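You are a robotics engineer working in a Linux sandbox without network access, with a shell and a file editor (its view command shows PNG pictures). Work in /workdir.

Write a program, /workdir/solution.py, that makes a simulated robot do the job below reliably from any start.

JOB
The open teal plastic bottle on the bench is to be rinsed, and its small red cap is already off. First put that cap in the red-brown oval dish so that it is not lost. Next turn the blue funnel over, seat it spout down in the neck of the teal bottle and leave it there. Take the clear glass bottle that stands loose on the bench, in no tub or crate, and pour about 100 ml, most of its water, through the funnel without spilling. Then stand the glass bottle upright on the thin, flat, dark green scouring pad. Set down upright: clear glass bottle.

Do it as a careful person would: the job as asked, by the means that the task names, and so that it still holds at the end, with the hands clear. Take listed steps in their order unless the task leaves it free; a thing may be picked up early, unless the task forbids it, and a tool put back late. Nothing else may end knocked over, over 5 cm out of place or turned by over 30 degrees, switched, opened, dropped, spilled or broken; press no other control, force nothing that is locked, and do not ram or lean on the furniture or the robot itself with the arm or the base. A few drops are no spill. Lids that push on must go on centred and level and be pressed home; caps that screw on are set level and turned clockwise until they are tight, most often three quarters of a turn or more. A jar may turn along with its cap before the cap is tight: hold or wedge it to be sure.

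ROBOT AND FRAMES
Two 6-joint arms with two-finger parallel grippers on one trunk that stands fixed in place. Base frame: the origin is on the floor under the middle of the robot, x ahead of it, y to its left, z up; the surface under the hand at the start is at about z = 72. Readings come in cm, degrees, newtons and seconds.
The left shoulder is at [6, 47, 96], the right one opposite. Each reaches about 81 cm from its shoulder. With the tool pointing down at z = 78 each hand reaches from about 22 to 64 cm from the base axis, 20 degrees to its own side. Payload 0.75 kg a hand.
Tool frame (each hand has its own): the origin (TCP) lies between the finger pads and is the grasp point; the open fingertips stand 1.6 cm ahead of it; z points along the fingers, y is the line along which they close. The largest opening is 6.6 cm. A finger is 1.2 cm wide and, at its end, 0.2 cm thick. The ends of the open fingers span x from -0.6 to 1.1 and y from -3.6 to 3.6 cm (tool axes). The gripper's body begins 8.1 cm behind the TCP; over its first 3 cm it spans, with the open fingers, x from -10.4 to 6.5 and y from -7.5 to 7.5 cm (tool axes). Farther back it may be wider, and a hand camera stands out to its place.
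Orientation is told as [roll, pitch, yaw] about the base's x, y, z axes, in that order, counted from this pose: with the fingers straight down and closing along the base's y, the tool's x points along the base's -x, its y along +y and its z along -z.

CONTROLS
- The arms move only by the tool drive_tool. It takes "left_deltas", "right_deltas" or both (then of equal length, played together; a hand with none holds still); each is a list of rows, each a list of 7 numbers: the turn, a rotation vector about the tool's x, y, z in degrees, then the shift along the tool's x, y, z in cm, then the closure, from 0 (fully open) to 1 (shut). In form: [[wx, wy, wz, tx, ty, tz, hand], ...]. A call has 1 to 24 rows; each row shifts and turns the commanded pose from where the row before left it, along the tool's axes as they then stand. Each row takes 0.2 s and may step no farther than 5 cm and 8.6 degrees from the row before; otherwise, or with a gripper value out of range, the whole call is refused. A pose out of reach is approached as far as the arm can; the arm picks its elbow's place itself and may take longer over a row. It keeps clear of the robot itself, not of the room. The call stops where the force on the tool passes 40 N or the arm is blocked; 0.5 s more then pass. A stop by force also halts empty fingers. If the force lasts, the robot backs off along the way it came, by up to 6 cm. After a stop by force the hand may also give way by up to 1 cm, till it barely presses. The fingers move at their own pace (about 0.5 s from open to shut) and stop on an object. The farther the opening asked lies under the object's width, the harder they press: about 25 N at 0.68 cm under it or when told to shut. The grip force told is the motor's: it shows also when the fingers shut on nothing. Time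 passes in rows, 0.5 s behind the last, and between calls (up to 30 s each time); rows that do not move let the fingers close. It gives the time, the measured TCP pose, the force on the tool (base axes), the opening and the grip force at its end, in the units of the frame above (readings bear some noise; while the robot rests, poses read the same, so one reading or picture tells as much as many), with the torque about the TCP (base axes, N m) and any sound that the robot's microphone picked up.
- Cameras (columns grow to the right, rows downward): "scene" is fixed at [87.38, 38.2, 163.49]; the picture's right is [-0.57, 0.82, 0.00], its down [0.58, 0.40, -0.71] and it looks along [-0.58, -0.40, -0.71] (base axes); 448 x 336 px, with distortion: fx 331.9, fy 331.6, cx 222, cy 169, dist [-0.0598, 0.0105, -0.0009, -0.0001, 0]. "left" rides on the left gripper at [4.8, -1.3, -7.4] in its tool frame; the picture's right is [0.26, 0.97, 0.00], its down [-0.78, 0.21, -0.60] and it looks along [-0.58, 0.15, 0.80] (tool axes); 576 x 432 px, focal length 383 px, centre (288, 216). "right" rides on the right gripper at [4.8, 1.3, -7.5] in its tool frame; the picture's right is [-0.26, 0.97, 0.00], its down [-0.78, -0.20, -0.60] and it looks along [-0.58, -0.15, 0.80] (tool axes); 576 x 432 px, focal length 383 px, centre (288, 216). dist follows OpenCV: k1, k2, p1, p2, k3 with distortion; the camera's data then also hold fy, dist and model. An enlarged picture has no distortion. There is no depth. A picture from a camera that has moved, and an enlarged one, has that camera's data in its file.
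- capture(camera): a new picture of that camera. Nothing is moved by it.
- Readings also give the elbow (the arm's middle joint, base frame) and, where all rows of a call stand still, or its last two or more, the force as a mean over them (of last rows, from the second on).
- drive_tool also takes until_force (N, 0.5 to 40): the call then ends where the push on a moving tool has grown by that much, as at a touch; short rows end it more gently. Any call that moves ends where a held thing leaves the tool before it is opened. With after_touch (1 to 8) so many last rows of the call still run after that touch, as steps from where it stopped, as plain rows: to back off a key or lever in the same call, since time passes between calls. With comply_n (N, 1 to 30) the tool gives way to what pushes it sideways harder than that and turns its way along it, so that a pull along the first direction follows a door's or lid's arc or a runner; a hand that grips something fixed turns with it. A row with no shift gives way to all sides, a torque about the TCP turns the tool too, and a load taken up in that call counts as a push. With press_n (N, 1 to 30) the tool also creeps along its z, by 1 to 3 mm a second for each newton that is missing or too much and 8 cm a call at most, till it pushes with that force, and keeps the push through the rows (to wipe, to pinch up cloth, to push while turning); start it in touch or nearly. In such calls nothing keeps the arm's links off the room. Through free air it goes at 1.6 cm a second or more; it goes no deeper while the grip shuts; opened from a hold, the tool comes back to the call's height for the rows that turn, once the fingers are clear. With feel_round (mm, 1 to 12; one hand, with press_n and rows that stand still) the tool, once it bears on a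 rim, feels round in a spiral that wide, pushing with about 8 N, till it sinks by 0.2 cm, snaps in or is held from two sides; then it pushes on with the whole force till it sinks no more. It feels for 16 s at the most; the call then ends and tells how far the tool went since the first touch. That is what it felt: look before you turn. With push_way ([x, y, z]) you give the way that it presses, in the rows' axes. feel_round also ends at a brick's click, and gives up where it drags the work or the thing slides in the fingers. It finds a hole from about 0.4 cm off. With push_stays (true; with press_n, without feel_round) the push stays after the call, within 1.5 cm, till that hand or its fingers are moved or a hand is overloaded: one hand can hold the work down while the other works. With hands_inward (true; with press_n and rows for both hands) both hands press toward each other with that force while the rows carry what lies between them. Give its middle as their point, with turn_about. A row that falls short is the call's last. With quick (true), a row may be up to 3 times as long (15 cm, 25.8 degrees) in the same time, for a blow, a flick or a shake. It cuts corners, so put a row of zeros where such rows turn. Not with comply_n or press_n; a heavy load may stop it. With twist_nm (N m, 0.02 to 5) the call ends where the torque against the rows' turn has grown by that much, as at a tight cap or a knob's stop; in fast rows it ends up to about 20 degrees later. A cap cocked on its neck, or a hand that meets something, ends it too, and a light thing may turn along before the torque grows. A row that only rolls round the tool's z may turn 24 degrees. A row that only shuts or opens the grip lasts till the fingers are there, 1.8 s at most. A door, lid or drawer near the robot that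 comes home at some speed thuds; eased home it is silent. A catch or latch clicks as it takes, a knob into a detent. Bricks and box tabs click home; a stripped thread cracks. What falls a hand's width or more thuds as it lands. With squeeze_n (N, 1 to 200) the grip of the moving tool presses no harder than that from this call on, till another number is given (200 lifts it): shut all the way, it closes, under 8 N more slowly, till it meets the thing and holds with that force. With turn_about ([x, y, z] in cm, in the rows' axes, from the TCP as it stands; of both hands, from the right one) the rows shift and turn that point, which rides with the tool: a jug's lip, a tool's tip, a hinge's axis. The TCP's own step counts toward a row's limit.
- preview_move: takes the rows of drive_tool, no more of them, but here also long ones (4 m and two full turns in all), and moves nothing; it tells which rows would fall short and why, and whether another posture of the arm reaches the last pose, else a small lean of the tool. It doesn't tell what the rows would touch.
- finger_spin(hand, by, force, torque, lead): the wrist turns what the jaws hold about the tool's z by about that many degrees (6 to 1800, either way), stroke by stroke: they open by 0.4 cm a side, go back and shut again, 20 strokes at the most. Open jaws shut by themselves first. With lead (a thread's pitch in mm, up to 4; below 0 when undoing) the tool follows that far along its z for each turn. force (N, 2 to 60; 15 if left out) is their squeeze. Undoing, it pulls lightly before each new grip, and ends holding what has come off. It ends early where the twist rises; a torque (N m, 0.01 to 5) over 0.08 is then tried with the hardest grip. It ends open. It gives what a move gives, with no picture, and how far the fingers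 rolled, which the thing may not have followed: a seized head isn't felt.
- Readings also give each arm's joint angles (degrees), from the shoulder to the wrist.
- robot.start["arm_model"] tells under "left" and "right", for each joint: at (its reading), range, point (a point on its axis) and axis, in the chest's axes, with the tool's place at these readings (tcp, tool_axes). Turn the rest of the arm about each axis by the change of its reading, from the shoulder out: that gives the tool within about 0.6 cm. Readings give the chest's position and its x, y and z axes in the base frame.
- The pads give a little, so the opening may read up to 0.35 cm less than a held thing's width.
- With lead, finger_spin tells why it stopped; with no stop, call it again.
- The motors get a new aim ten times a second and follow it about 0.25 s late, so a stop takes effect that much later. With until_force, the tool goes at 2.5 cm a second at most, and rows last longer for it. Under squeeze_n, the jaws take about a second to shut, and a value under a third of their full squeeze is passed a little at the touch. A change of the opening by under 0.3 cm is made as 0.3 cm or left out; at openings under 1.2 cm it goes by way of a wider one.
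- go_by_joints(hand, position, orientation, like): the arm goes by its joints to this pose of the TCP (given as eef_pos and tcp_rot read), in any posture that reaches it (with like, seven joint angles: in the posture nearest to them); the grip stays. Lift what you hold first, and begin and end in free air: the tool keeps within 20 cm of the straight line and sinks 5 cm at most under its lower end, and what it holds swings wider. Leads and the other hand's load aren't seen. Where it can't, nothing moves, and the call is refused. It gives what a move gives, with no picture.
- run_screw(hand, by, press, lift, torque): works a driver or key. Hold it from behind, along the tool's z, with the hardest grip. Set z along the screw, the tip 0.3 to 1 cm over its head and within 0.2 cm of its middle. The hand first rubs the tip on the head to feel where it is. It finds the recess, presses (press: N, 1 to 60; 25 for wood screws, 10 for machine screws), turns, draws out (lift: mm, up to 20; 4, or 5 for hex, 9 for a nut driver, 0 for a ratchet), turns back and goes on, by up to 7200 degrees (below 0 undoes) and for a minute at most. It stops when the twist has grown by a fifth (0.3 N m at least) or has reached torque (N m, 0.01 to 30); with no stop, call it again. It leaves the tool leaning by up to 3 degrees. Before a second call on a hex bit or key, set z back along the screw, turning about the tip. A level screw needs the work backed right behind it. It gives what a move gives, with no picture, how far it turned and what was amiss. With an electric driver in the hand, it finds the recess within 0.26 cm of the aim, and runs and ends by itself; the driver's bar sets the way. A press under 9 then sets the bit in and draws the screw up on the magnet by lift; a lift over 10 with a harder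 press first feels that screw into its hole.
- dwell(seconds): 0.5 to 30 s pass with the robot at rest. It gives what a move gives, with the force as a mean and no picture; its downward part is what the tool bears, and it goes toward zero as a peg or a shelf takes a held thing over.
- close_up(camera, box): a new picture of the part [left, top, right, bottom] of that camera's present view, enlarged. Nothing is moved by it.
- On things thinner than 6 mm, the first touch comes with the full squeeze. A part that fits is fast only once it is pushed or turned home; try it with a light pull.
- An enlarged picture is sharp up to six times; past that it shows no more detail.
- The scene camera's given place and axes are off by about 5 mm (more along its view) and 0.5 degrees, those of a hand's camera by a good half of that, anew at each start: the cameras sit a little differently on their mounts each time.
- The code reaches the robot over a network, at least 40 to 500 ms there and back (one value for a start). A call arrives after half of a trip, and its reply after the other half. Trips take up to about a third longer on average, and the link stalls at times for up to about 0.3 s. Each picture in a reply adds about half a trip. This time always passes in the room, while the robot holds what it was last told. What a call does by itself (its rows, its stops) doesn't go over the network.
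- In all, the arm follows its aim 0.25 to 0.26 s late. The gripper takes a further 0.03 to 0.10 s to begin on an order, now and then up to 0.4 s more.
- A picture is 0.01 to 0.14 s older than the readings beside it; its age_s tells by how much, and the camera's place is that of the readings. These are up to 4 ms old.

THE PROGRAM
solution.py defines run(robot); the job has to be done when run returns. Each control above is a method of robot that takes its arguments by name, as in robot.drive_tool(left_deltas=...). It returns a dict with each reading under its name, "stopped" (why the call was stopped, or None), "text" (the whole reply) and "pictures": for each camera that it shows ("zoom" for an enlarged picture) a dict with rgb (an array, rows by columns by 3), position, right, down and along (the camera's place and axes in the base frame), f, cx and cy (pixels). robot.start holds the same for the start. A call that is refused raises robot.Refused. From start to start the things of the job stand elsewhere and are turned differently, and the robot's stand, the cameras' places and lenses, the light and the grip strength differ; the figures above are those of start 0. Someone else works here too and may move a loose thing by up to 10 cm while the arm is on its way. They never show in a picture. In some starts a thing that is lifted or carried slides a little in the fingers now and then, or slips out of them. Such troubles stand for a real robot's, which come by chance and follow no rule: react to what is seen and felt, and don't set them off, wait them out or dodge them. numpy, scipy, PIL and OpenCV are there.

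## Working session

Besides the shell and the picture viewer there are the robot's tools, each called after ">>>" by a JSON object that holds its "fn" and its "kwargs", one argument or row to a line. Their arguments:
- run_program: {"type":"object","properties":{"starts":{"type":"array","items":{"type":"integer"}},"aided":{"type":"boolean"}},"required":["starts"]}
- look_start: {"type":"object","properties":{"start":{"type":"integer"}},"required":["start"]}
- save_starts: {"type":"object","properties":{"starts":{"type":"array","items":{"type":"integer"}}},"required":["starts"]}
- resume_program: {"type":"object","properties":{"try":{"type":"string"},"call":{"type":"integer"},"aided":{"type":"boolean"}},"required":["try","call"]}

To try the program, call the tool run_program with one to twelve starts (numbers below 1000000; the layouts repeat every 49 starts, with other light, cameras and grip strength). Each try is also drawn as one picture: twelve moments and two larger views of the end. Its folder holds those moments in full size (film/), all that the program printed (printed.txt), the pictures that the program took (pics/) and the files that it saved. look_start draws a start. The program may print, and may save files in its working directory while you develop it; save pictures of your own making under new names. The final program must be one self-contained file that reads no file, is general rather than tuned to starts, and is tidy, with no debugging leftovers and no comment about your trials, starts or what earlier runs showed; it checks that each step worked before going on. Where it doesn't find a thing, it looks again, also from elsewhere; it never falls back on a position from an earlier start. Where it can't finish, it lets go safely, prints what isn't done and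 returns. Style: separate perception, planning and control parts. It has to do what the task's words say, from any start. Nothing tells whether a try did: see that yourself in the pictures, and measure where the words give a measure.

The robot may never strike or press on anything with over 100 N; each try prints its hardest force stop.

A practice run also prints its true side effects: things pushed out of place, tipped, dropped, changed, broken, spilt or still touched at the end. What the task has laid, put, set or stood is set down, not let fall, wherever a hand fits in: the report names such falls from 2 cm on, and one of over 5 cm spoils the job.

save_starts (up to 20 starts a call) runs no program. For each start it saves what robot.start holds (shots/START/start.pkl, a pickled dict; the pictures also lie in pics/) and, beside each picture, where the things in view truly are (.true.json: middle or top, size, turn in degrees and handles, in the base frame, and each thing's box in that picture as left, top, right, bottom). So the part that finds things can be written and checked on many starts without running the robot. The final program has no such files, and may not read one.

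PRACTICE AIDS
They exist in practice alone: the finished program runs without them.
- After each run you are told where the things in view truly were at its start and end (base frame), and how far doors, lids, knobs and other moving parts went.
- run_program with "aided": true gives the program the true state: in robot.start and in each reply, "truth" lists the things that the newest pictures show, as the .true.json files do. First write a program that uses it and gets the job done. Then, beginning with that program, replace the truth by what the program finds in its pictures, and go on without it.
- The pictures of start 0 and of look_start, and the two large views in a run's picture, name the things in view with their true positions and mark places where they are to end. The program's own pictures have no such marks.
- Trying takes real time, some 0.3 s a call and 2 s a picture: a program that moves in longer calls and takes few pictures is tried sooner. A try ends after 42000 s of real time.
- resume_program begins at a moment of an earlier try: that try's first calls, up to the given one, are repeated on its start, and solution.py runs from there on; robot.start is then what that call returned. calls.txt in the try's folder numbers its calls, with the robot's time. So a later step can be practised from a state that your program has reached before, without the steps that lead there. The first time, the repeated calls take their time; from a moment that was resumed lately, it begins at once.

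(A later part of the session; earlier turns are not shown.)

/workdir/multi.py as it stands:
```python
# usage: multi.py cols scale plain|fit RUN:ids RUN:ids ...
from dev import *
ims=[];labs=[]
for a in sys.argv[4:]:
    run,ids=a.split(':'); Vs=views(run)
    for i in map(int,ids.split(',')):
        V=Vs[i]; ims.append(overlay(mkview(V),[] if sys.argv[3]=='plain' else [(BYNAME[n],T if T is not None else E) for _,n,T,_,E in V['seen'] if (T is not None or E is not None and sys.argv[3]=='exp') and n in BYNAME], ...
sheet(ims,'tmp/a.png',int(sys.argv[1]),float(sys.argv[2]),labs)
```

View /workdir/runs/049_start383/film.png

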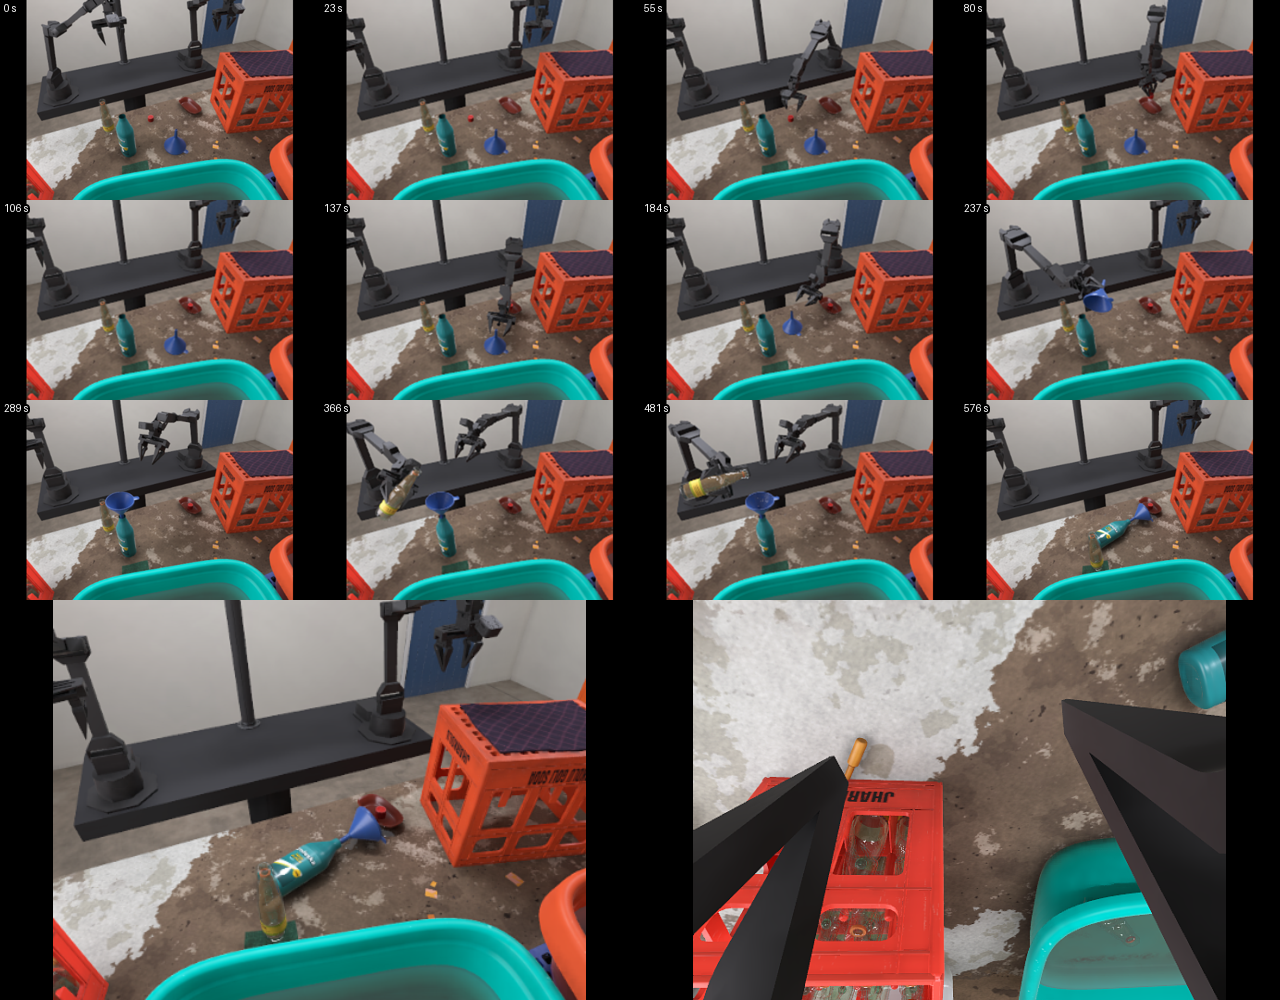

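```bash
cd /workdir && awk '/stand_glass/{f=1} f' runs/049_start383/trace.txt | cut -c1-250; awk '/stand_glass/{f=1} f' runs/048_start334/trace.txt | cut -c1-200
```

```text
[497s c264] stand_glass
[497s c264] find_anew teal bottle
  v69 c265 scene spot teal bottle: [ 52.59 -18.17  71.85] ax [ 0.   -0.01  1.  ] sup 0.76 vis 1.00 
  v69 c265 scene spot oval dish: [35.9  27.53 72.01] ax [-0. -0.  1.] sup 0.85 vis 1.00 
  plan left 0.9 [  0. -11.  78.   0. 112.   0.] [43.1 46.  44.5 37.3  9.3] 0.0s
  v70 c267 in hand glass bottle: height 8.53 slide -0.45 gap 5.13
  plan right 12.7 [   6.   48.   72.   84.   58. -114.] [ 4.6 46.   8.8 28.4  7.6] 0.2s
[504s c267] line_up right glass bottle 
  plan right 12.7 [   6.   48.   72.   84.   58. -114.] [ 4.6 46.   8.8 28.4  7.6] 0.2s
  v71 c270 in hand glass bottle: height 8.08 slide 0.82 gap 5.06
  plan left 3.3 [ 44.  39.  69.  19.  35. -28.] [10.1 20.  17.4 27.4 17. ] 0.1s
  v72 c273 left track glass bottle: [ 63.98 -24.64  80.59] ax [-0.03 -0.04  1.  ] sup 0.55 vis 1.00 
  v72 c273 left track scouring pad: [ 66.91 -18.74  71.1 ] ax [-0.03  0.07  1.  ] sup 0.96 vis 1.00 
  v73 c274 scene track glass bottle: [ 61.43 -25.73  78.27] ax [ 0.07 -0.06  1.  ] sup 0.59 vis 1.00 
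  v73 c274 scene track scouring pad: [ 66.01 -18.43  72.9 ] ax [-0.03 -0.09  1.  ] sup 0.54 vis 0.96 
  OFFSET glass bottle -> scouring pad [ 2.3   7.26 -8.22] expected [ 2.67  5.69 -7.35]
  RIGHTING [0. 0. 0.]
  v74 c278 in hand glass bottle: height 8.91 slide -0.05 gap 5.06
  v75 c279 left track glass bottle: [ 66.42 -17.77  76.13] ax [-0.03 -0.07  1.  ] sup 0.86 vis 1.00 
  v75 c279 left track scouring pad: [ 67.04 -18.87  71.05] ax [-0.03  0.08  1.  ] sup 0.88 vis 1.00 
  v76 c280 scene track glass bottle: [ 63.67 -18.43  73.71] ax [ 0.04 -0.02  1.  ] sup 0.51 vis 1.00 
  v76 c280 scene track scouring pad: [ 61.66 -17.6   72.58] ax [-0.01 -0.01  1.  ] sup 0.49 vis 1.00 
  OFFSET glass bottle -> scouring pad [-2.    1.54 -2.1 ] expected [-0.04 -0.08 -4.09]
  SINK left 2.55 foot z 72.2 z/Fz 81.1/11 81.0/15 81.0/-1
[542s c288] let_go right    
  v77 c293 left track glass bottle: [ 64.53 -16.83  71.57] ax [ 0.04 -0.08  1.  ] sup 0.79 vis 1.00 
  v77 c293 left track scouring pad: [ 65.37 -17.51  72.6 ] ax [0.03 0.08 1.  ] sup 0.52 vis 0.82 
  v78 c294 scene track glass bottle: [ 61.92 -16.33  71.21] ax [ 0.03 -0.04  1.  ] sup 0.81 vis 1.00 
  v78 c294 scene track scouring pad: [ 61.06 -17.38  71.5 ] ax [-0.01 -0.01  1.  ] sup 0.48 vis 1.00 
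  OFFSET glass bottle -> scouring pad [ 0.32 -0.76  1.89] expected [ 0.06 -0.82  1.46]
  plan left 1.2 [  0. -11.  78.   0. 112.   0.] [43.1 46.  44.5 37.3  9.3] 0.0s
  plan right 1.8 [  0. -11.  78.   0. 112.   0.] [28.1 46.  44.5 37.3 28.3] 0.0s
The job is done.
  plan right 6.4 [  -8.   32.   95.   54.   61. -114.] [15.1 46.  12.6 29.7  9.3] 0.2s
  plan right 1.5 [  0. -11.  78.   0. 112.   0.] [28.1 46.  44.5 37.3 28.3] 0.0s
[507s c267] stand_glass
[507s c267] find_anew teal bottle
  v69 c268 scene spot teal bottle: [ 52.62 -19.84  71.84] ax [-0.01  0.01  1.  ] sup 0.71 vis 1.00 
  v69 c268 scene spot oval dish: [36.9  25.86 71.76] ax [-0.01 -0.    1.  ] sup 0.88 vis 1.00 
  v69 c268 scene spot scouring pad: [ 65.97 -20.01  72.31] ax [0. 0. 1.] sup 0.89 vis 1.00 
  plan left 0.8 [  0. -11.  78.   0. 112.   0.] [42.9 46.  44.5 37.3  9.2] 0.0s
  v70 c270 in hand glass bottle: height 7.77 slide -0.43 gap 5.38
  plan right 14.0 [   5.   48.   73.   85.   59. -116.] [ 3.9 46.   8.8 28.3  7.8] 0.2s
[513s c270] line_up right glass bottle 
  plan right 14.0 [   5.   48.   73.   85.   59. -116.] [ 3.9 46.   8.8 28.3  7.8] 0.2s
  v71 c273 in hand glass bottle: height 7.35 slide 0.45 gap 5.38
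  plan left 3.5 [ 45.  39.  67.  17.  36. -26.] [11.1 20.6 17.9 27.3  5.9] 0.1s
  v72 c276 left track glass bottle: [ 64.23 -25.28  80.8 ] ax [ 0. -0.  1.] sup 0.50 vis 1.00 
  v72 c276 left track scouring pad: [ 67.13 -19.01  70.82] ax [-0.02  0.07  1.  ] sup 0.92 vis 1.00 
  v73 c277 scene track glass bottle: [ 64.17 -26.87  81.86] ax [-0.03 -0.02  1.  ] sup 0.66 vis 1.00 
  v73 c277 scene track scouring pad: [ 67.93 -17.46  76.33] ax [-0.1  -0.03  0.99] sup 0.90 vis 1.00 
  OFFSET glass bottle -> scouring pad [ 1.95  7.22 -8.5 ] expected [ 2.51  5.64 -7.95]
  RIGHTING [0. 0. 0.]
  v74 c281 in hand glass bottle: height 7.80 slide -0.05 gap 5.38
  v75 c282 left track glass bottle: [ 66.65 -18.4   75.97] ax [-0.   -0.03  1.  ] sup 0.68 vis 1.00 
  v75 c282 left track scouring pad: [ 67.12 -18.99  70.83] ax [-0.03  0.08  1.  ] sup 0.89 vis 1.00 
  v76 c283 scene track glass bottle: [ 66.01 -19.93  76.55] ax [-0.04 -0.06  1.  ] sup 0.60 vis 1.00 
  v76 c283 scene track scouring pad: [ 67.91 -17.53  76.25] ax [-0.09 -0.02  1.  ] sup 0.66 vis 1.00 
  OFFSET glass bottle -> scouring pad [-0.15 -0.05 -3.96] expected [-0.1  -0.17 -3.97]
  SINK left 4.09 foot z 72.1 z/Fz 81.1/5 80.0/6 79.9/8 79.8/5 79.9/0
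[547s c289] let_go right    
  v77 c294 left track glass bottle: [ 66.56 -18.33  71.96] ax [ 0.03 -0.06  1.  ] sup 0.94 vis 1.00 
  v77 c294 left track scouring pad: [ 67.24 -19.08  70.72] ax [-0.03  0.08  1.  ] sup 0.71 vis 1.00 
  v78 c295 scene track glass bottle: [ 66.24 -19.64  73.34] ax [-0.03 -0.04  1.  ] sup 0.84 vis 1.00 
  v78 c295 scene track scouring pad: [ 67.99 -17.43  76.4 ] ax [-0.09 -0.03  1.  ] sup 0.70 vis 1.00 
  OFFSET glass bottle -> scouring pad [-0.07 -0.01  0.01] expected [-0.28 -0.25 -0.16]
  plan left 1.2 [  0. -11.  78.   0. 112.   0.] [42.9 46.  44.5 37.3  9.2] 0.0s
  plan right 1.8 [  0. -11.  78.   0. 112.   0.] [26.8 46.  44.5 37.3 28.3] 0.0s
The job is done.
  plan right 6.6 [  -8.   21.  115.   66.   46. -117.] [13.4 46.  12.5 24.5 13.7] 0.2s
  plan right 1.7 [  0. -11.  78.   0. 112.   0.] [26.8 46.  44.5 37.3 28.3] 0.0s
```

```bash
cd /workdir && grep -n "STOP\|stopped\|^\[\|OFFPATH\|Trying" runs/049_start323/trace.txt | cut -c1-330
```

```text
1:[0s c0] survey
20:[17s c9] cap_into_dish
21:[17s c9] inspect left oval dish
28:[37s c13] pick left red cap
29:[37s c13] inspect left red cap
36:[49s c16] close_in left red cap   
44:[87s c41] let_go left  
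47:[96s c48] seat_funnel
51:[100s c49] pick left funnel
52:[100s c49] inspect left funnel
56:[113s c52] close_in left funnel   
58:[116s c55] find_anew funnel
63:[116s c56] inspect left funnel
70:STOP 59 stopped in row 21 (left hand): the arm was blocked; the commanded pose is n ('left', [41.3, 37.68, 82.59], [-2.9, 0.7, 0.8], [-17.8, 42.4, 0.0, 131.4, -82.2, -84.2, 6.2])
71:The left arm stopped: stopped in row 21 (left hand): the arm was blocked; the commanded pose is now the measured one.
72:[130s c59] recover 
77:[138s c65] seat_funnel
81:[148s c67] pick left funnel
82:[148s c67] inspect left funnel
86:STOP 71 stopped in row 7 (left hand): the arm was blocked (forearm on something out ('left', [39.51, 40.75, 83.34], [5.3, 0.3, -8.3], [-25.0, 39.8, 0.0, 136.1, -85.2, -83.9, 4.2])
87:The left arm stopped: stopped in row 7 (left hand): the arm was blocked (forearm on something outside); the commanded pose is now the measured one.
88:[163s c71] recover 
94:[171s c77] seat_funnel
96:  OFFPATH left [-25.  17. 141. -88. -83.  24.] -> [[-43.0, -30.0, 139.0, -100.0, -101.0, 70.0], [0.0, -11.0, 78.0, 0.0, 112.0, 0.0], [0.0, -11.0, 78.0, 0.0, 112.0, 0.0]] got [-24. -22. 112. -65.  -1.  50.] off [0.4 0.5] time: 177.7 | left_eef_pos: [46.5, 64.47, 126.87] | left_tcp_rot: [95.0, -74.3, -72.1] | left_ft_force: [-1
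100:[183s c79] pick left funnel
101:[183s c79] inspect left funnel
105:[196s c82] close_in left funnel   
107:[198s c85] find_anew funnel
113:[198s c86] inspect left funnel
120:[213s c89] close_in left funnel   
128:[242s c113] line_up left funnel 
165:[280s c135] let_go left         
172:[304s c145] pour
173:[304s c145] find_anew teal bottle
179:[310s c147] pick right glass bottle
180:[310s c147] inspect right glass bottle
185:[324s c150] close_in right glass bottle   
192:[350s c170] line_up right glass bottle 
232:[458s c232] stand_glass
233:[458s c232] find_anew teal bottle
240:[463s c235] line_up right glass bottle 
256:STOP 248 stopped in row 6 (right hand): the force on the tool passed its limit at 40 ('right', [62.56, -4.27, 85.01], [2.2, 0.7, -0.9], [24.5, 68.3, 0.0, 40.8, 79.3, 51.6, -100.3])
257:The right arm stopped: stopped in row 6 (right hand): the force on the tool passed its limit at 40 N (the readings are from after the stop); the commanded pose is now the measured one.
258:[488s c248] recover 
259:STOP 249 stopped in row 5 (right hand): the force on the tool passed its limit at 40 ('right', [62.08, -4.46, 83.85], [4.1, 1.3, -3.1], [24.5, 68.4, 0.0, 42.4, 79.7, 51.9, -100.0])
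260:[489s c249] stand_glass
261:[489s c249] find_anew teal bottle
267:[495s c252] line_up right glass bottle 
269:STOP 253 stopped in row 4 (right hand): the force on the tool passed its limit at 40 ('right', [61.25, -5.71, 81.71], [-29.0, -12.4, 3.4], [23.8, 67.6, 0.0, 47.2, 80.0, 52.2, -102.4])
270:  OFFPATH right [  24.   68.   42.   80.   52. -100.] -> [[24.0, 68.0, 42.0, 80.0, 52.0, -100.0], [20.0, 49.0, 69.0, 84.0, 55.0, -110.0], [20.0, 49.0, 69.0, 84.0, 55.0, -110.0]] got [  24.   68.   47.   80.   52. -102.] off [0.1 0.1] time: 497.0 | left_eef_pos: [34.23, 47.46, 118.06] | left_tcp_rot: [0.1, 0.7, 0.1] | left_ft
271:The right arm stopped: stopped in row 4 (right hand): the force on the tool passed its limit at 40 N (the readings are from after the stop); the commanded pose is now the measured one.
272:[497s c253] recover 
273:STOP 254 stopped in row 6 (right hand): the force on the tool passed its limit at 40 ('right', [61.02, -5.62, 81.52], [-22.7, -10.1, 2.4], [23.9, 67.4, 0.0, 48.4, 81.5, 51.9, -103.0])
274:[499s c254] stand_glass
275:[499s c254] find_anew teal bottle
281:[499s c256] line_up right glass bottle 
283:STOP 257 stopped in row 7 (right hand): the force on the tool passed its limit at 40 ('right', [57.79, -8.89, 81.45], [-20.9, -9.6, 3.1], [22.1, 58.3, 0.0, 66.2, 83.5, 52.9, -109.7])
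284:The right arm stopped: stopped in row 7 (right hand): the force on the tool passed its limit at 40 N (the readings are from after the stop); the commanded pose is now the measured one.
285:[503s c257] recover 
286:STOP 258 stopped in row 7 (right hand): the force on the tool passed its limit at 40 ('right', [57.5, -8.9, 81.71], [-15.3, -6.5, 1.6], [22.2, 57.4, 0.0, 68.4, 86.7, 52.6, -113.3])
287:[505s c258] stand_glass
288:[505s c258] find_anew teal bottle
294:[505s c260] line_up right glass bottle 
296:STOP 261 stopped in row 7 (right hand): the force on the tool passed its limit at 40 ('right', [56.62, -13.37, 83.59], [-5.8, -2.5, -1.0], [16.4, 56.8, 0.0, 66.1, 77.8, 66.7, -111.2])
297:The right arm stopped: stopped in row 7 (right hand): the force on the tool passed its limit at 40 N (the readings are from after the stop); the commanded pose is now the measured one.
298:[509s c261] recover 
302:[513s c264] stand_glass
303:[513s c264] find_anew teal bottle
309:[513s c266] line_up right glass bottle 
325:STOP 280 stopped in row 1 (right hand): the force on the tool passed its limit at 40 ('right', [59.96, -6.74, 83.68], [-1.6, -1.2, -0.4], [21.8, 68.4, 0.0, 42.8, 77.0, 63.0, -104.7])
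326:The right arm stopped: stopped in row 1 (right hand): the force on the tool passed its limit at 40 N (the readings are from after the stop); the commanded pose is now the measured one.
327:[536s c280] recover 
328:STOP 281 stopped in row 5 (right hand): the force on the tool passed its limit at 40 ('right', [59.32, -6.91, 82.76], [3.8, 0.6, -2.0], [21.8, 68.5, 0.0, 44.1, 76.7, 63.7, -103.6])
329:[538s c281] stand_glass
330:[538s c281] find_anew teal bottle
335:[543s c284] line_up right glass bottle 
352:[575s c303] let_go right    
```

```bash
cd /workdir && python multi.py 4 0.75 fit 049_start383:71,72,73,74,75,76,77,78,69; sed -n '49,120p;232,365p' runs/049_start323/trace.txt | cut -c1-200 | grep -v "oval dish"
```

```text
  plan left 4.1 [  2.  42. 143. -38. -88.  -3.] [ 4.9 46.   4.7  8.1 13.5] 1.8s
  plan right None 0.0s
[100s c49] pick left funnel
[100s c49] inspect left funnel
  plan left 0.6 [ 28.   4. 106.   1.  55.  -2.] [16.5 46.  22.3 25.5 22. ] 0.2s
  v16 c51 left spot funnel: [56.76 23.37 70.37] ax [-0.   -0.07  1.  ] sup 0.92 vis 1.00 
  plan left 3.8 [  1.  42. 141. -39. -86.  -2.] [ 5.7 46.   4.7  9.  12.7] 1.6s
[113s c52] close_in left funnel   
  v17 c54 left track funnel: NONE
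[116s c55] find_anew funnel
  v18 c56 scene spot teal bottle: [49.16 -5.17 71.95] ax [0. 0. 1.] sup 0.74 vis 1.00 
  v18 c56 scene spot glass bottle: [ 43.32 -25.89  71.92] ax [0. 0. 1.] sup 0.62 vis 0.88 
  v18 c56 scene spot funnel: [47.32 25.96 72.01] ax [0. 0. 1.] sup 0.95 vis 1.00 
  v18 c56 scene spot scouring pad: [60.31 -2.87 72.19] ax [-0.  0.  1.] sup 1.00 vis 1.00 
[116s c56] inspect left funnel
  plan left 1.9 [   4.    8.  101. -164.  -70.   89.] [15.8 46.  22.3 25.8  9.9] 0.3s
  v19 c58 left spot teal bottle: [49.72 -4.68 68.97] ax [-0.06  0.    1.  ] sup 0.83 vis 0.93 
  v19 c58 left spot glass bottle: [ 42.16 -21.43  69.48] ax [0.02 0.03 1.  ] sup 0.62 vis 1.00 
  v19 c58 left spot funnel: [49.94 26.17 70.12] ax [-0.05 -0.05  1.  ] sup 0.92 vis 1.00 
  v19 c58 left spot scouring pad: [56.38  4.15 73.51] ax [0.04 0.07 1.  ] sup 0.75 vis 0.80 
  plan left 3.5 [-22.  42. 132. -83. -83.   6.] [ 6.5 46.   4.7 11.6  5.7] 1.4s
STOP 59 stopped in row 21 (left hand): the arm was blocked; the commanded pose is n ('left', [41.3, 37.68, 82.59], [-2.9, 0.7, 0.8], [-17.8, 42.4, 0.0, 131.4, -82.2, -84.2, 6.2])
The left arm stopped: stopped in row 21 (left hand): the arm was blocked; the commanded pose is now the measured one.
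[130s c59] recover 
  v20 c65 scene spot teal bottle: [49.16 -5.18 71.95] ax [0. 0. 1.] sup 0.75 vis 1.00 
  v20 c65 scene spot glass bottle: [ 43.34 -25.85  71.92] ax [0. 0. 1.] sup 0.57 vis 0.88 
  v20 c65 scene spot funnel: [47.33 25.97 72.04] ax [0. 0. 1.] sup 0.95 vis 1.00 
  v20 c65 scene spot scouring pad: [60.31 -2.89 72.2 ] ax [-0.  0.  1.] sup 1.00 vis 1.00 
[138s c65] seat_funnel
  plan left 4.6 [  0. -11.  78.   0. 112.   0.] [38.8 46.  44.5 37.3 16.4] 0.1s
  plan left 4.7 [ 69.  59.  71. -63. 105. 136.] [ 9.7 46.   6.5  5.  31.3] 1.1s
  plan right None 0.0s
[148s c67] pick left funnel
[148s c67] inspect left funnel
  plan left 0.7 [ 31. -12. 125.  -0.  53.   1.] [16.6 46.  22.3 18.4 22.3] 0.2s
  v21 c69 left spot funnel: [48.31 26.43 70.56] ax [-0.01 -0.07  1.  ] sup 0.93 vis 1.00 
  plan left 4.1 [-24.  42. 134. -85. -84.   4.] [ 5.6 46.   4.7  9.9  6.6] 1.6s
STOP 71 stopped in row 7 (left hand): the arm was blocked (forearm on something out ('left', [39.51, 40.75, 83.34], [5.3, 0.3, -8.3], [-25.0, 39.8, 0.0, 136.1, -85.2, -83.9, 4.2])
The left arm stopped: stopped in row 7 (left hand): the arm was blocked (forearm on something outside); the commanded pose is now the measured one.
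[163s c71] recover 
  v22 c77 scene spot teal bottle: [49.16 -5.17 71.95] ax [0. 0. 1.] sup 0.75 vis 1.00 
  v22 c77 scene spot glass bottle: [ 43.3  -25.93  71.92] ax [0. 0. 1.] sup 0.59 vis 0.88 
  v22 c77 scene spot funnel: [47.32 25.98 72.03] ax [0. 0. 1.] sup 0.95 vis 1.00 
  v22 c77 scene spot scouring pad: [60.32 -2.87 72.21] ax [-0.  0.  1.] sup 1.00 vis 1.00 
[171s c77] seat_funnel
  plan left 2.6 [  0. -11.  78.   0. 112.   0.] [38.8 46.  44.5 37.3 16.4] 0.0s
  OFFPATH left [-25.  17. 141. -88. -83.  24.] -> [[-43.0, -30.0, 139.0, -100.0, -101.0, 70.0], [0.0, -11.0, 78.0, 0.0, 112.0, 0.0], [0.0, -11.0, 78.0, 0.0, 112.0, 0.0]] got [-24. -22. 112. -65.  -1. 
  plan left 2.0 [  0. -22.  88.   0. 113.   0.] [40.7 46.  44.5 35.1 21.1] 0.0s
  plan left 4.8 [ 69.  59.  71. -63. 105. 136.] [ 9.7 46.   6.5  5.  31.3] 1.4s
  plan right None 0.0s
[183s c79] pick left funnel
[183s c79] inspect left funnel
  plan left 0.7 [ 31. -12. 125.  -0.  53.   1.] [16.6 46.  22.3 18.4 22.3] 0.2s
  v23 c81 left spot funnel: [48.39 26.52 70.35] ax [-0.   -0.07  1.  ] sup 0.89 vis 1.00 
  plan left 4.2 [-21.  42. 146. -70. -87.  -8.] [ 4.7 46.   4.7  5.  10.9] 1.9s
[196s c82] close_in left funnel   
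  v24 c84 left track funnel: [45.22 24.92 69.9 ] ax [-0. -0.  1.] sup 1.00 vis 0.16 
[198s c85] find_anew funnel
  v25 c86 scene spot teal bottle: [49.17 -5.18 71.95] ax [0. 0. 1.] sup 0.76 vis 1.00 
  v25 c86 scene spot glass bottle: [ 43.32 -25.87  71.92] ax [0. 0. 1.] sup 0.59 vis 0.88 
  v25 c86 scene spot funnel: [47.32 25.97 72.03] ax [0. 0. 1.] sup 0.95 vis 1.00 
  v25 c86 scene spot scouring pad: [60.31 -2.88 72.2 ] ax [-0.  0.  1.] sup 1.00 vis 1.00 
[198s c86] inspect left funnel
  plan left 1.9 [   4.    8.  101. -164.  -70.   89.] [15.8 46.  22.3 25.8  9.9] 0.3s
  v26 c88 left spot teal bottle: [49.88 -4.66 68.88] ax [-0.06  0.    1.  ] sup 0.83 vis 0.97 
  v26 c88 left spot glass bottle: [ 42.39 -20.81  69.89] ax [-0.    0.02  1.  ] sup 0.57 vis 0.97 
  v26 c88 left spot funnel: [50.01 26.32 70.12] ax [-0.05 -0.05  1.  ] sup 0.94 vis 1.00 
  v26 c88 left spot scouring pad: [56.49  4.4  73.69] ax [0.04 0.08 1.  ] sup 0.73 vis 0.80 
  plan left 3.4 [-19.  42. 143. -69. -86.  -5.] [ 5.9 46.   4.7  6.6  9.8] 1.9s
[213s c89] close_in left funnel   
[458s c232] stand_glass
[458s c232] find_anew teal bottle
  v69 c233 scene spot teal bottle: [49.26 -5.26 71.88] ax [0. 0. 1.] sup 0.65 vis 1.00 
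  v69 c233 scene spot scouring pad: [60.31 -2.88 72.2 ] ax [-0.  0.  1.] sup 0.99 vis 1.00 
  plan left 0.7 [  0. -11.  78.   0. 112.   0.] [41.6 46.  44.5 37.3 16.4] 0.0s
  v70 c235 in hand glass bottle: height 8.87 slide -0.3 gap 5.2
  plan right 24.2 [  20.   49.   69.   84.   55. -111.] [ 3.3 46.   8.8 27.5  6.8] 0.1s
[463s c235] line_up right glass bottle 
  plan right 24.2 [  20.   49.   69.   84.   55. -111.] [ 3.3 46.   8.8 27.5  6.8] 0.1s
  v71 c238 in hand glass bottle: height 8.57 slide 0.27 gap 5.2
  plan left 1.3 [ 32.  38.  59.  18.  66. -48.] [ 5.6 13.1 20.8 30.1 12.9] 0.1s
  v72 c240 left track glass bottle: [ 55.97 -10.88  77.28] ax [ 0.06 -0.1   0.99] sup 0.84 vis 1.00 
  v72 c240 left track scouring pad: [60.2  -2.76 69.27] ax [-0.11 -0.    0.99] sup 0.86 vis 0.94 
  v73 c241 scene track glass bottle: [ 56.67 -11.59  79.34] ax [ 0.09 -0.02  1.  ] sup 0.69 vis 1.00 
  v73 c241 scene track scouring pad: [60.81 -1.03 75.74] ax [-0.15 -0.03  0.99] sup 0.88 vis 1.00 
  OFFSET glass bottle -> scouring pad [ 3.71  8.86 -6.39] expected [ 1.61  8.77 -7.41]
  RIGHTING [0. 0. 0.]
  v74 c245 in hand glass bottle: height 8.84 slide -0.05 gap 5.2
  v75 c246 left track glass bottle: [59.4  -4.98 74.62] ax [ 0.1  -0.13  0.99] sup 0.93 vis 1.00 
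  v75 c246 left track scouring pad: [60.27 -2.88 69.11] ax [-0.14  0.02  0.99] sup 0.72 vis 0.92 
  v76 c247 scene track glass bottle: [59.69 -5.99 76.13] ax [0.07 0.02 1.  ] sup 0.56 vis 1.00 
  v76 c247 scene track scouring pad: [60.8  -1.08 75.61] ax [-0.13 -0.03  0.99] sup 0.72 vis 1.00 
  OFFSET glass bottle -> scouring pad [ 0.49  2.63 -4.26] expected [ 0.47  2.42 -3.98]
STOP 248 stopped in row 6 (right hand): the force on the tool passed its limit at 40 ('right', [62.56, -4.27, 85.01], [2.2, 0.7, -0.9], [24.5, 68.3, 0.0, 40.8, 79.3, 51.6, -100.3])
The right arm stopped: stopped in row 6 (right hand): the force on the tool passed its limit at 40 N (the readings are from after the stop); the commanded pose is now the measured one.
[488s c248] recover 
STOP 249 stopped in row 5 (right hand): the force on the tool passed its limit at 40 ('right', [62.08, -4.46, 83.85], [4.1, 1.3, -3.1], [24.5, 68.4, 0.0, 42.4, 79.7, 51.9, -100.0])
[489s c249] stand_glass
[489s c249] find_anew teal bottle
  v77 c250 scene spot scouring pad: [60.33 -2.89 72.14] ax [-0.  0.  1.] sup 0.74 vis 1.00 
  plan left 1.1 [  0. -11.  78.   0. 112.   0.] [41.6 46.  44.5 37.3 16.4] 0.0s
  v78 c252 in hand glass bottle: height 8.79 slide 0.22 gap 5.2
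  plan right 22.4 [  20.   49.   69.   84.   55. -110.] [ 3.5 46.   8.8 27.6  6.8] 0.1s
[495s c252] line_up right glass bottle 
  plan right 22.4 [  20.   49.   69.   84.   55. -110.] [ 3.5 46.   8.8 27.6  6.8] 0.1s
STOP 253 stopped in row 4 (right hand): the force on the tool passed its limit at 40 ('right', [61.25, -5.71, 81.71], [-29.0, -12.4, 3.4], [23.8, 67.6, 0.0, 47.2, 80.0, 52.2, -102.4])
  OFFPATH right [  24.   68.   42.   80.   52. -100.] -> [[24.0, 68.0, 42.0, 80.0, 52.0, -100.0], [20.0, 49.0, 69.0, 84.0, 55.0, -110.0], [20.0, 49.0, 69.0, 84.0, 55.0, -110.0]] got [  24.   68.   47.
The right arm stopped: stopped in row 4 (right hand): the force on the tool passed its limit at 40 N (the readings are from after the stop); the commanded pose is now the measured one.
[497s c253] recover 
STOP 254 stopped in row 6 (right hand): the force on the tool passed its limit at 40 ('right', [61.02, -5.62, 81.52], [-22.7, -10.1, 2.4], [23.9, 67.4, 0.0, 48.4, 81.5, 51.9, -103.0])
[499s c254] stand_glass
[499s c254] find_anew teal bottle
  v79 c255 scene spot teal bottle: [49.23 -5.19 71.88] ax [0. 0. 1.] sup 0.66 vis 1.00 
  v79 c255 scene spot scouring pad: [60.32 -2.9  72.16] ax [-0.  0.  1.] sup 0.72 vis 1.00 
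  v80 c256 in hand glass bottle: height 9.02 slide -0.2 gap 5.19
  plan right 22.1 [  20.   49.   69.   84.   55. -111.] [ 3.5 46.   8.8 27.5  6.8] 0.2s
[499s c256] line_up right glass bottle 
  plan right 22.1 [  20.   49.   69.   84.   55. -111.] [ 3.5 46.   8.8 27.5  6.8] 0.1s
STOP 257 stopped in row 7 (right hand): the force on the tool passed its limit at 40 ('right', [57.79, -8.89, 81.45], [-20.9, -9.6, 3.1], [22.1, 58.3, 0.0, 66.2, 83.5, 52.9, -109.7])
The right arm stopped: stopped in row 7 (right hand): the force on the tool passed its limit at 40 N (the readings are from after the stop); the commanded pose is now the measured one.
[503s c257] recover 
STOP 258 stopped in row 7 (right hand): the force on the tool passed its limit at 40 ('right', [57.5, -8.9, 81.71], [-15.3, -6.5, 1.6], [22.2, 57.4, 0.0, 68.4, 86.7, 52.6, -113.3])
[505s c258] stand_glass
[505s c258] find_anew teal bottle
  v81 c259 scene spot teal bottle: [49.28 -5.26 71.9 ] ax [0. 0. 1.] sup 0.68 vis 1.00 
  v81 c259 scene spot scouring pad: [58.24 -5.41 72.16] ax [-0.  0.  1.] sup 0.78 vis 0.87 
  v82 c260 in hand glass bottle: height 8.82 slide 0.02 gap 5.19
  plan right 24.7 [  16.   50.   66.   78.   67. -111.] [ 4.1 46.   8.8 27.3  5.7] 0.2s
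[505s c260] line_up right glass bottle 
  plan right 24.7 [  16.   50.   66.   78.   67. -111.] [ 4.1 46.   8.8 27.3  5.7] 0.2s
STOP 261 stopped in row 7 (right hand): the force on the tool passed its limit at 40 ('right', [56.62, -13.37, 83.59], [-5.8, -2.5, -1.0], [16.4, 56.8, 0.0, 66.1, 77.8, 66.7, -111.2])
The right arm stopped: stopped in row 7 (right hand): the force on the tool passed its limit at 40 N (the readings are from after the stop); the commanded pose is now the measured one.
[509s c261] recover 
  v83 c264 scene spot teal bottle: [49.14 -5.25 71.85] ax [0. 0. 1.] sup 0.60 vis 1.00 
  v83 c264 scene spot scouring pad: [58.24 -5.4  72.17] ax [-0.  0.  1.] sup 0.93 vis 0.94 
[513s c264] stand_glass
[513s c264] find_anew teal bottle
  v84 c265 scene spot teal bottle: [49.16 -5.29 71.83] ax [0. 0. 1.] sup 0.62 vis 1.00 
  v84 c265 scene spot scouring pad: [58.24 -5.38 72.17] ax [-0.  0.  1.] sup 0.95 vis 0.91 
  v85 c266 in hand glass bottle: height 8.84 slide -0.03 gap 5.19
  plan right 24.1 [  16.   50.   66.   78.   67. -111.] [ 4.1 46.   8.8 27.3  5.7] 0.1s
[513s c266] line_up right glass bottle 
  plan right 24.1 [  16.   50.   66.   78.   67. -111.] [ 4.1 46.   8.8 27.3  5.7] 0.1s
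  v86 c268 in hand glass bottle: height 8.82 slide 0.05 gap 5.19
  plan left 1.1 [ 35.  35.  61.  17.  65. -45.] [ 4.6 14.7 22.3 30.9 15.1] 0.1s
  v87 c270 left track glass bottle: [ 54.54 -12.77  79.25] ax [ 0.07 -0.07  0.99] sup 0.54 vis 1.00 
  v87 c270 left track scouring pad: [58.37 -5.27 68.93] ax [-0.06  0.01  1.  ] sup 0.82 vis 0.72 
  v88 c271 scene track glass bottle: [ 54.68 -16.98  76.82] ax [ 0.1  -0.04  0.99] sup 0.71 vis 1.00 
  v88 c271 scene track scouring pad: [58.7  -3.84 75.13] ax [-0.14 -0.01  0.99] sup 0.95 vis 1.00 
  OFFSET glass bottle -> scouring pad [ 2.93  9.44 -7.44] expected [ 0.76  8.39 -8.99]
  RIGHTING [0. 0. 0.]
  v89 c275 in hand glass bottle: height 8.87 slide -0.0 gap 5.19
  v90 c276 left track glass bottle: [57.44 -6.38 75.46] ax [ 0.08 -0.1   0.99] sup 0.92 vis 1.00 
  v90 c276 left track scouring pad: [58.49 -5.48 68.68] ax [-0.08  0.03  1.  ] sup 0.67 vis 0.72 
  v91 c277 scene track glass bottle: [57.02 -8.89 74.75] ax [0.12 0.01 0.99] sup 0.59 vis 1.00 
  v91 c277 scene track scouring pad: [58.75 -3.7  75.34] ax [-0.14 -0.03  0.99] sup 0.78 vis 1.00 
  OFFSET glass bottle -> scouring pad [ 0.65  1.57 -5.31] expected [ 0.56  2.3  -3.91]
STOP 280 stopped in row 1 (right hand): the force on the tool passed its limit at 40 ('right', [59.96, -6.74, 83.68], [-1.6, -1.2, -0.4], [21.8, 68.4, 0.0, 42.8, 77.0, 63.0, -104.7])
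The right arm stopped: stopped in row 1 (right hand): the force on the tool passed its limit at 40 N (the readings are from after the stop); the commanded pose is now the measured one.
[536s c280] recover 
STOP 281 stopped in row 5 (right hand): the force on the tool passed its limit at 40 ('right', [59.32, -6.91, 82.76], [3.8, 0.6, -2.0], [21.8, 68.5, 0.0, 44.1, 76.7, 63.7, -103.6])
[538s c281] stand_glass
[538s c281] find_anew teal bottle
  plan left 1.1 [  0. -11.  78.   0. 112.   0.] [41.6 46.  44.5 37.3 16.4] 0.0s
  v93 c284 in hand glass bottle: height 8.87 slide -0.0 gap 5.18
  plan right 15.9 [  18.   47.   72.   84.   57. -112.] [ 4.6 46.   9.  28.1  5.9] 0.2s
[543s c284] line_up right glass bottle 
  plan right 15.9 [  18.   47.   72.   84.   57. -112.] [ 4.6 46.   9.  28.1  5.9] 0.1s
  v94 c287 in hand glass bottle: height 8.87 slide -0.0 gap 5.18
  plan left 1.0 [ 41.  30.  68.   9.  58. -23.] [ 3.6 15.  22.9 29.4 19.2] 0.1s
  v95 c289 left track glass bottle: [ 55.59 -11.88  80.59] ax [ 0.06 -0.06  1.  ] sup 0.47 vis 1.00 
  v95 c289 left track scouring pad: [58.24 -5.78 69.41] ax [0.   0.06 1.  ] sup 0.89 vis 0.54 
  v96 c290 scene track glass bottle: [ 56.64 -14.19  81.04] ax [0.07 0.   1.  ] sup 0.65 vis 1.00 
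  v96 c290 scene track scouring pad: [58.21 -4.59 75.21] ax [-0.15  0.    0.99] sup 0.96 vis 1.00 
  OFFSET glass bottle -> scouring pad [ 1.14  8.13 -7.72] expected [ 1.85  8.53 -9.24]
  RIGHTING [0. 0. 0.]
  v97 c294 in hand glass bottle: height 8.87 slide -0.03 gap 5.18
  v98 c295 left track glass bottle: [56.35 -5.88 77.51] ax [ 0.05 -0.08  1.  ] sup 0.52 vis 1.00 
  v98 c295 left track scouring pad: [56.01 -4.1  72.89] ax [0.04 0.07 1.  ] sup 0.75 vis 0.43 
  v99 c296 scene track glass bottle: [56.66 -8.68 76.54] ax [0.1  0.   0.99] sup 0.60 vis 1.00 
  v99 c296 scene track scouring pad: [58.15 -4.79 74.81] ax [-0.13 -0.    0.99] sup 0.77 vis 1.00 
  OFFSET glass bottle -> scouring pad [ 0.53  1.01 -5.84] expected [ 0.61  2.32 -3.92]
  SINK left 4.09 foot z 72.4 z/Fz 82.1/5 81.4/7 81.2/8 81.1/11 81.3/2
[575s c303] let_go right    
  v100 c308 left track glass bottle: [57.77 -7.38 70.1 ] ax [-0.01 -0.09  1.  ] sup 0.48 vis 1.00 
  v100 c308 left track scouring pad: [57.66 -5.29 70.58] ax [0.05 0.06 1.  ] sup 0.66 vis 0.54 
  v101 c309 scene track glass bottle: [57.33 -8.31 72.98] ax [0.04 0.06 1.  ] sup 0.65 vis 1.00 
  v101 c309 scene track scouring pad: [58.13 -4.87 74.63] ax [-0.14  0.01  0.99] sup 0.78 vis 1.00 
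  OFFSET glass bottle -> scouring pad [0.33 2.01 0.08] expected [ 0.32  1.98 -0.19]
  plan left 0.9 [  0. -11.  78.   0. 112.   0.] [41.6 46.  44.5 37.3 16.4] 0.0s
  plan right 1.8 [  0. -11.  78.   0. 112.   0.] [36.8 46.  44.5 37.3 21.3] 0.0s
The job is done.
  plan right 6.8 [   8.   12.  129.   80.   34. -120.] [19.3 46.  12.8 19.  11.6] 0.2s
  plan right 1.8 [  0. -11.  78.   0. 112.   0.] [36.8 46.  44.5 37.3 21.3] 0.0s
```

View /workdir/tmp/a.png

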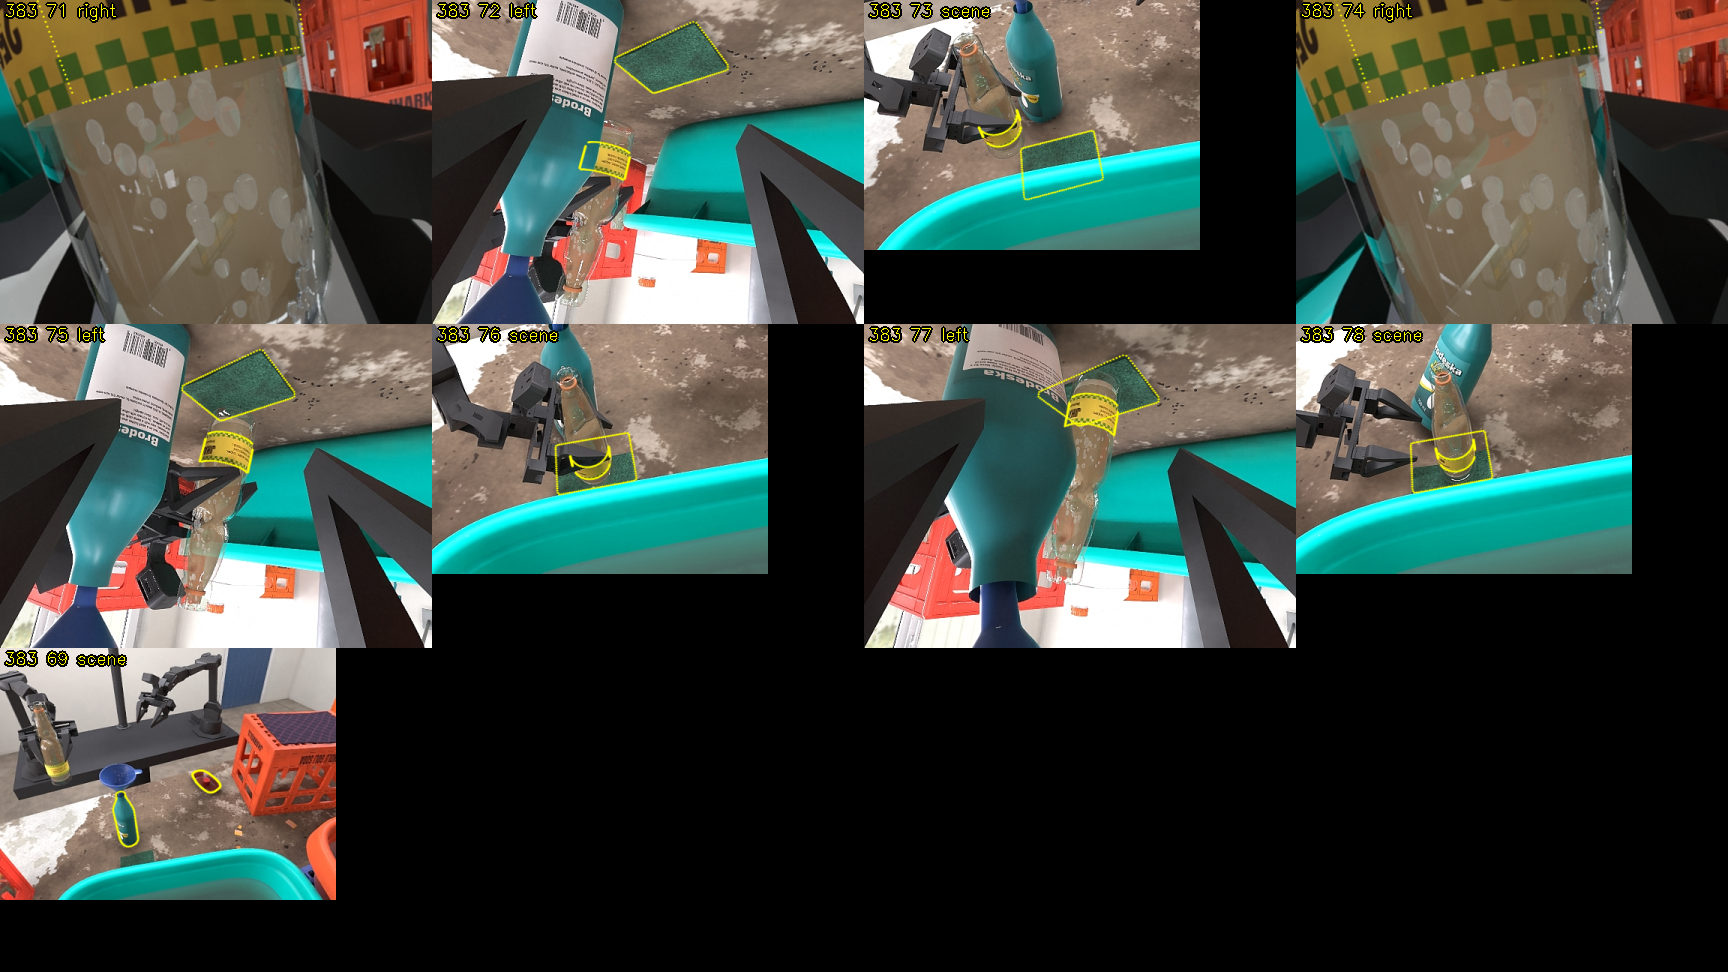

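```bash
cd /workdir && cat t_map.py; python t_map.py 049_start323 049_start383 049_start335 049_start402; cp tmp/a.png tmp/b.png; python multi.py 4 0.75 plain 049_start323:3,5,7,18,19,20,22,24; ls runs/049_start323/film
```

```text
from dev import *
import glob
tiles=[]
for run in sys.argv[1:]:
    D=pickle.load(open(f'runs/{run}/views.pkl','rb')); f=D['free']
    im=np.full(f.shape+(3,),255,np.uint8); im[f==0]=(200,60,40); im=cv2.resize(im,None,fx=4,fy=4,interpolation=0)
    px=lambda x,y:(int((y+90)*2+2),int(x*2+2))
    for t in D['views'][7]['truth'] or []: cv2.circle(im,px(*t['centre'][:2]),4,(0,0,0),-1)
    for y in (47,-47): cv2.circle(im,px(6,y),6,(0,0,255),1)
    for x in range(0,110,20): cv2.line(im,px(x,-90),px(x,90),(200,200,200))
    for y in range(-80,90,20): cv2.line(im,px(0,y),px(110,y),(200,200,200))
    im=np.ascontiguousarray(im[::-1,::-1]); cv2.putText(im,run,(2,12),0,0.4,(0,0,0)); tiles.append(im)
while len(tiles)%4: tiles.append(0*tiles[0])
cv2.imwrite('tmp/a.png',np.vstack([np.hstack(tiles[i:i+4]) for i in range(0,len(tiles),4)])[...,::-1])
00_0s.png
01_43s.png
02_79s.png
03_106s.png
04_139s.png
05_196s.png
06_268s.png
07_361s.png
08_483s.png
09_505s.png
10_538s.png
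11_608s.png
```

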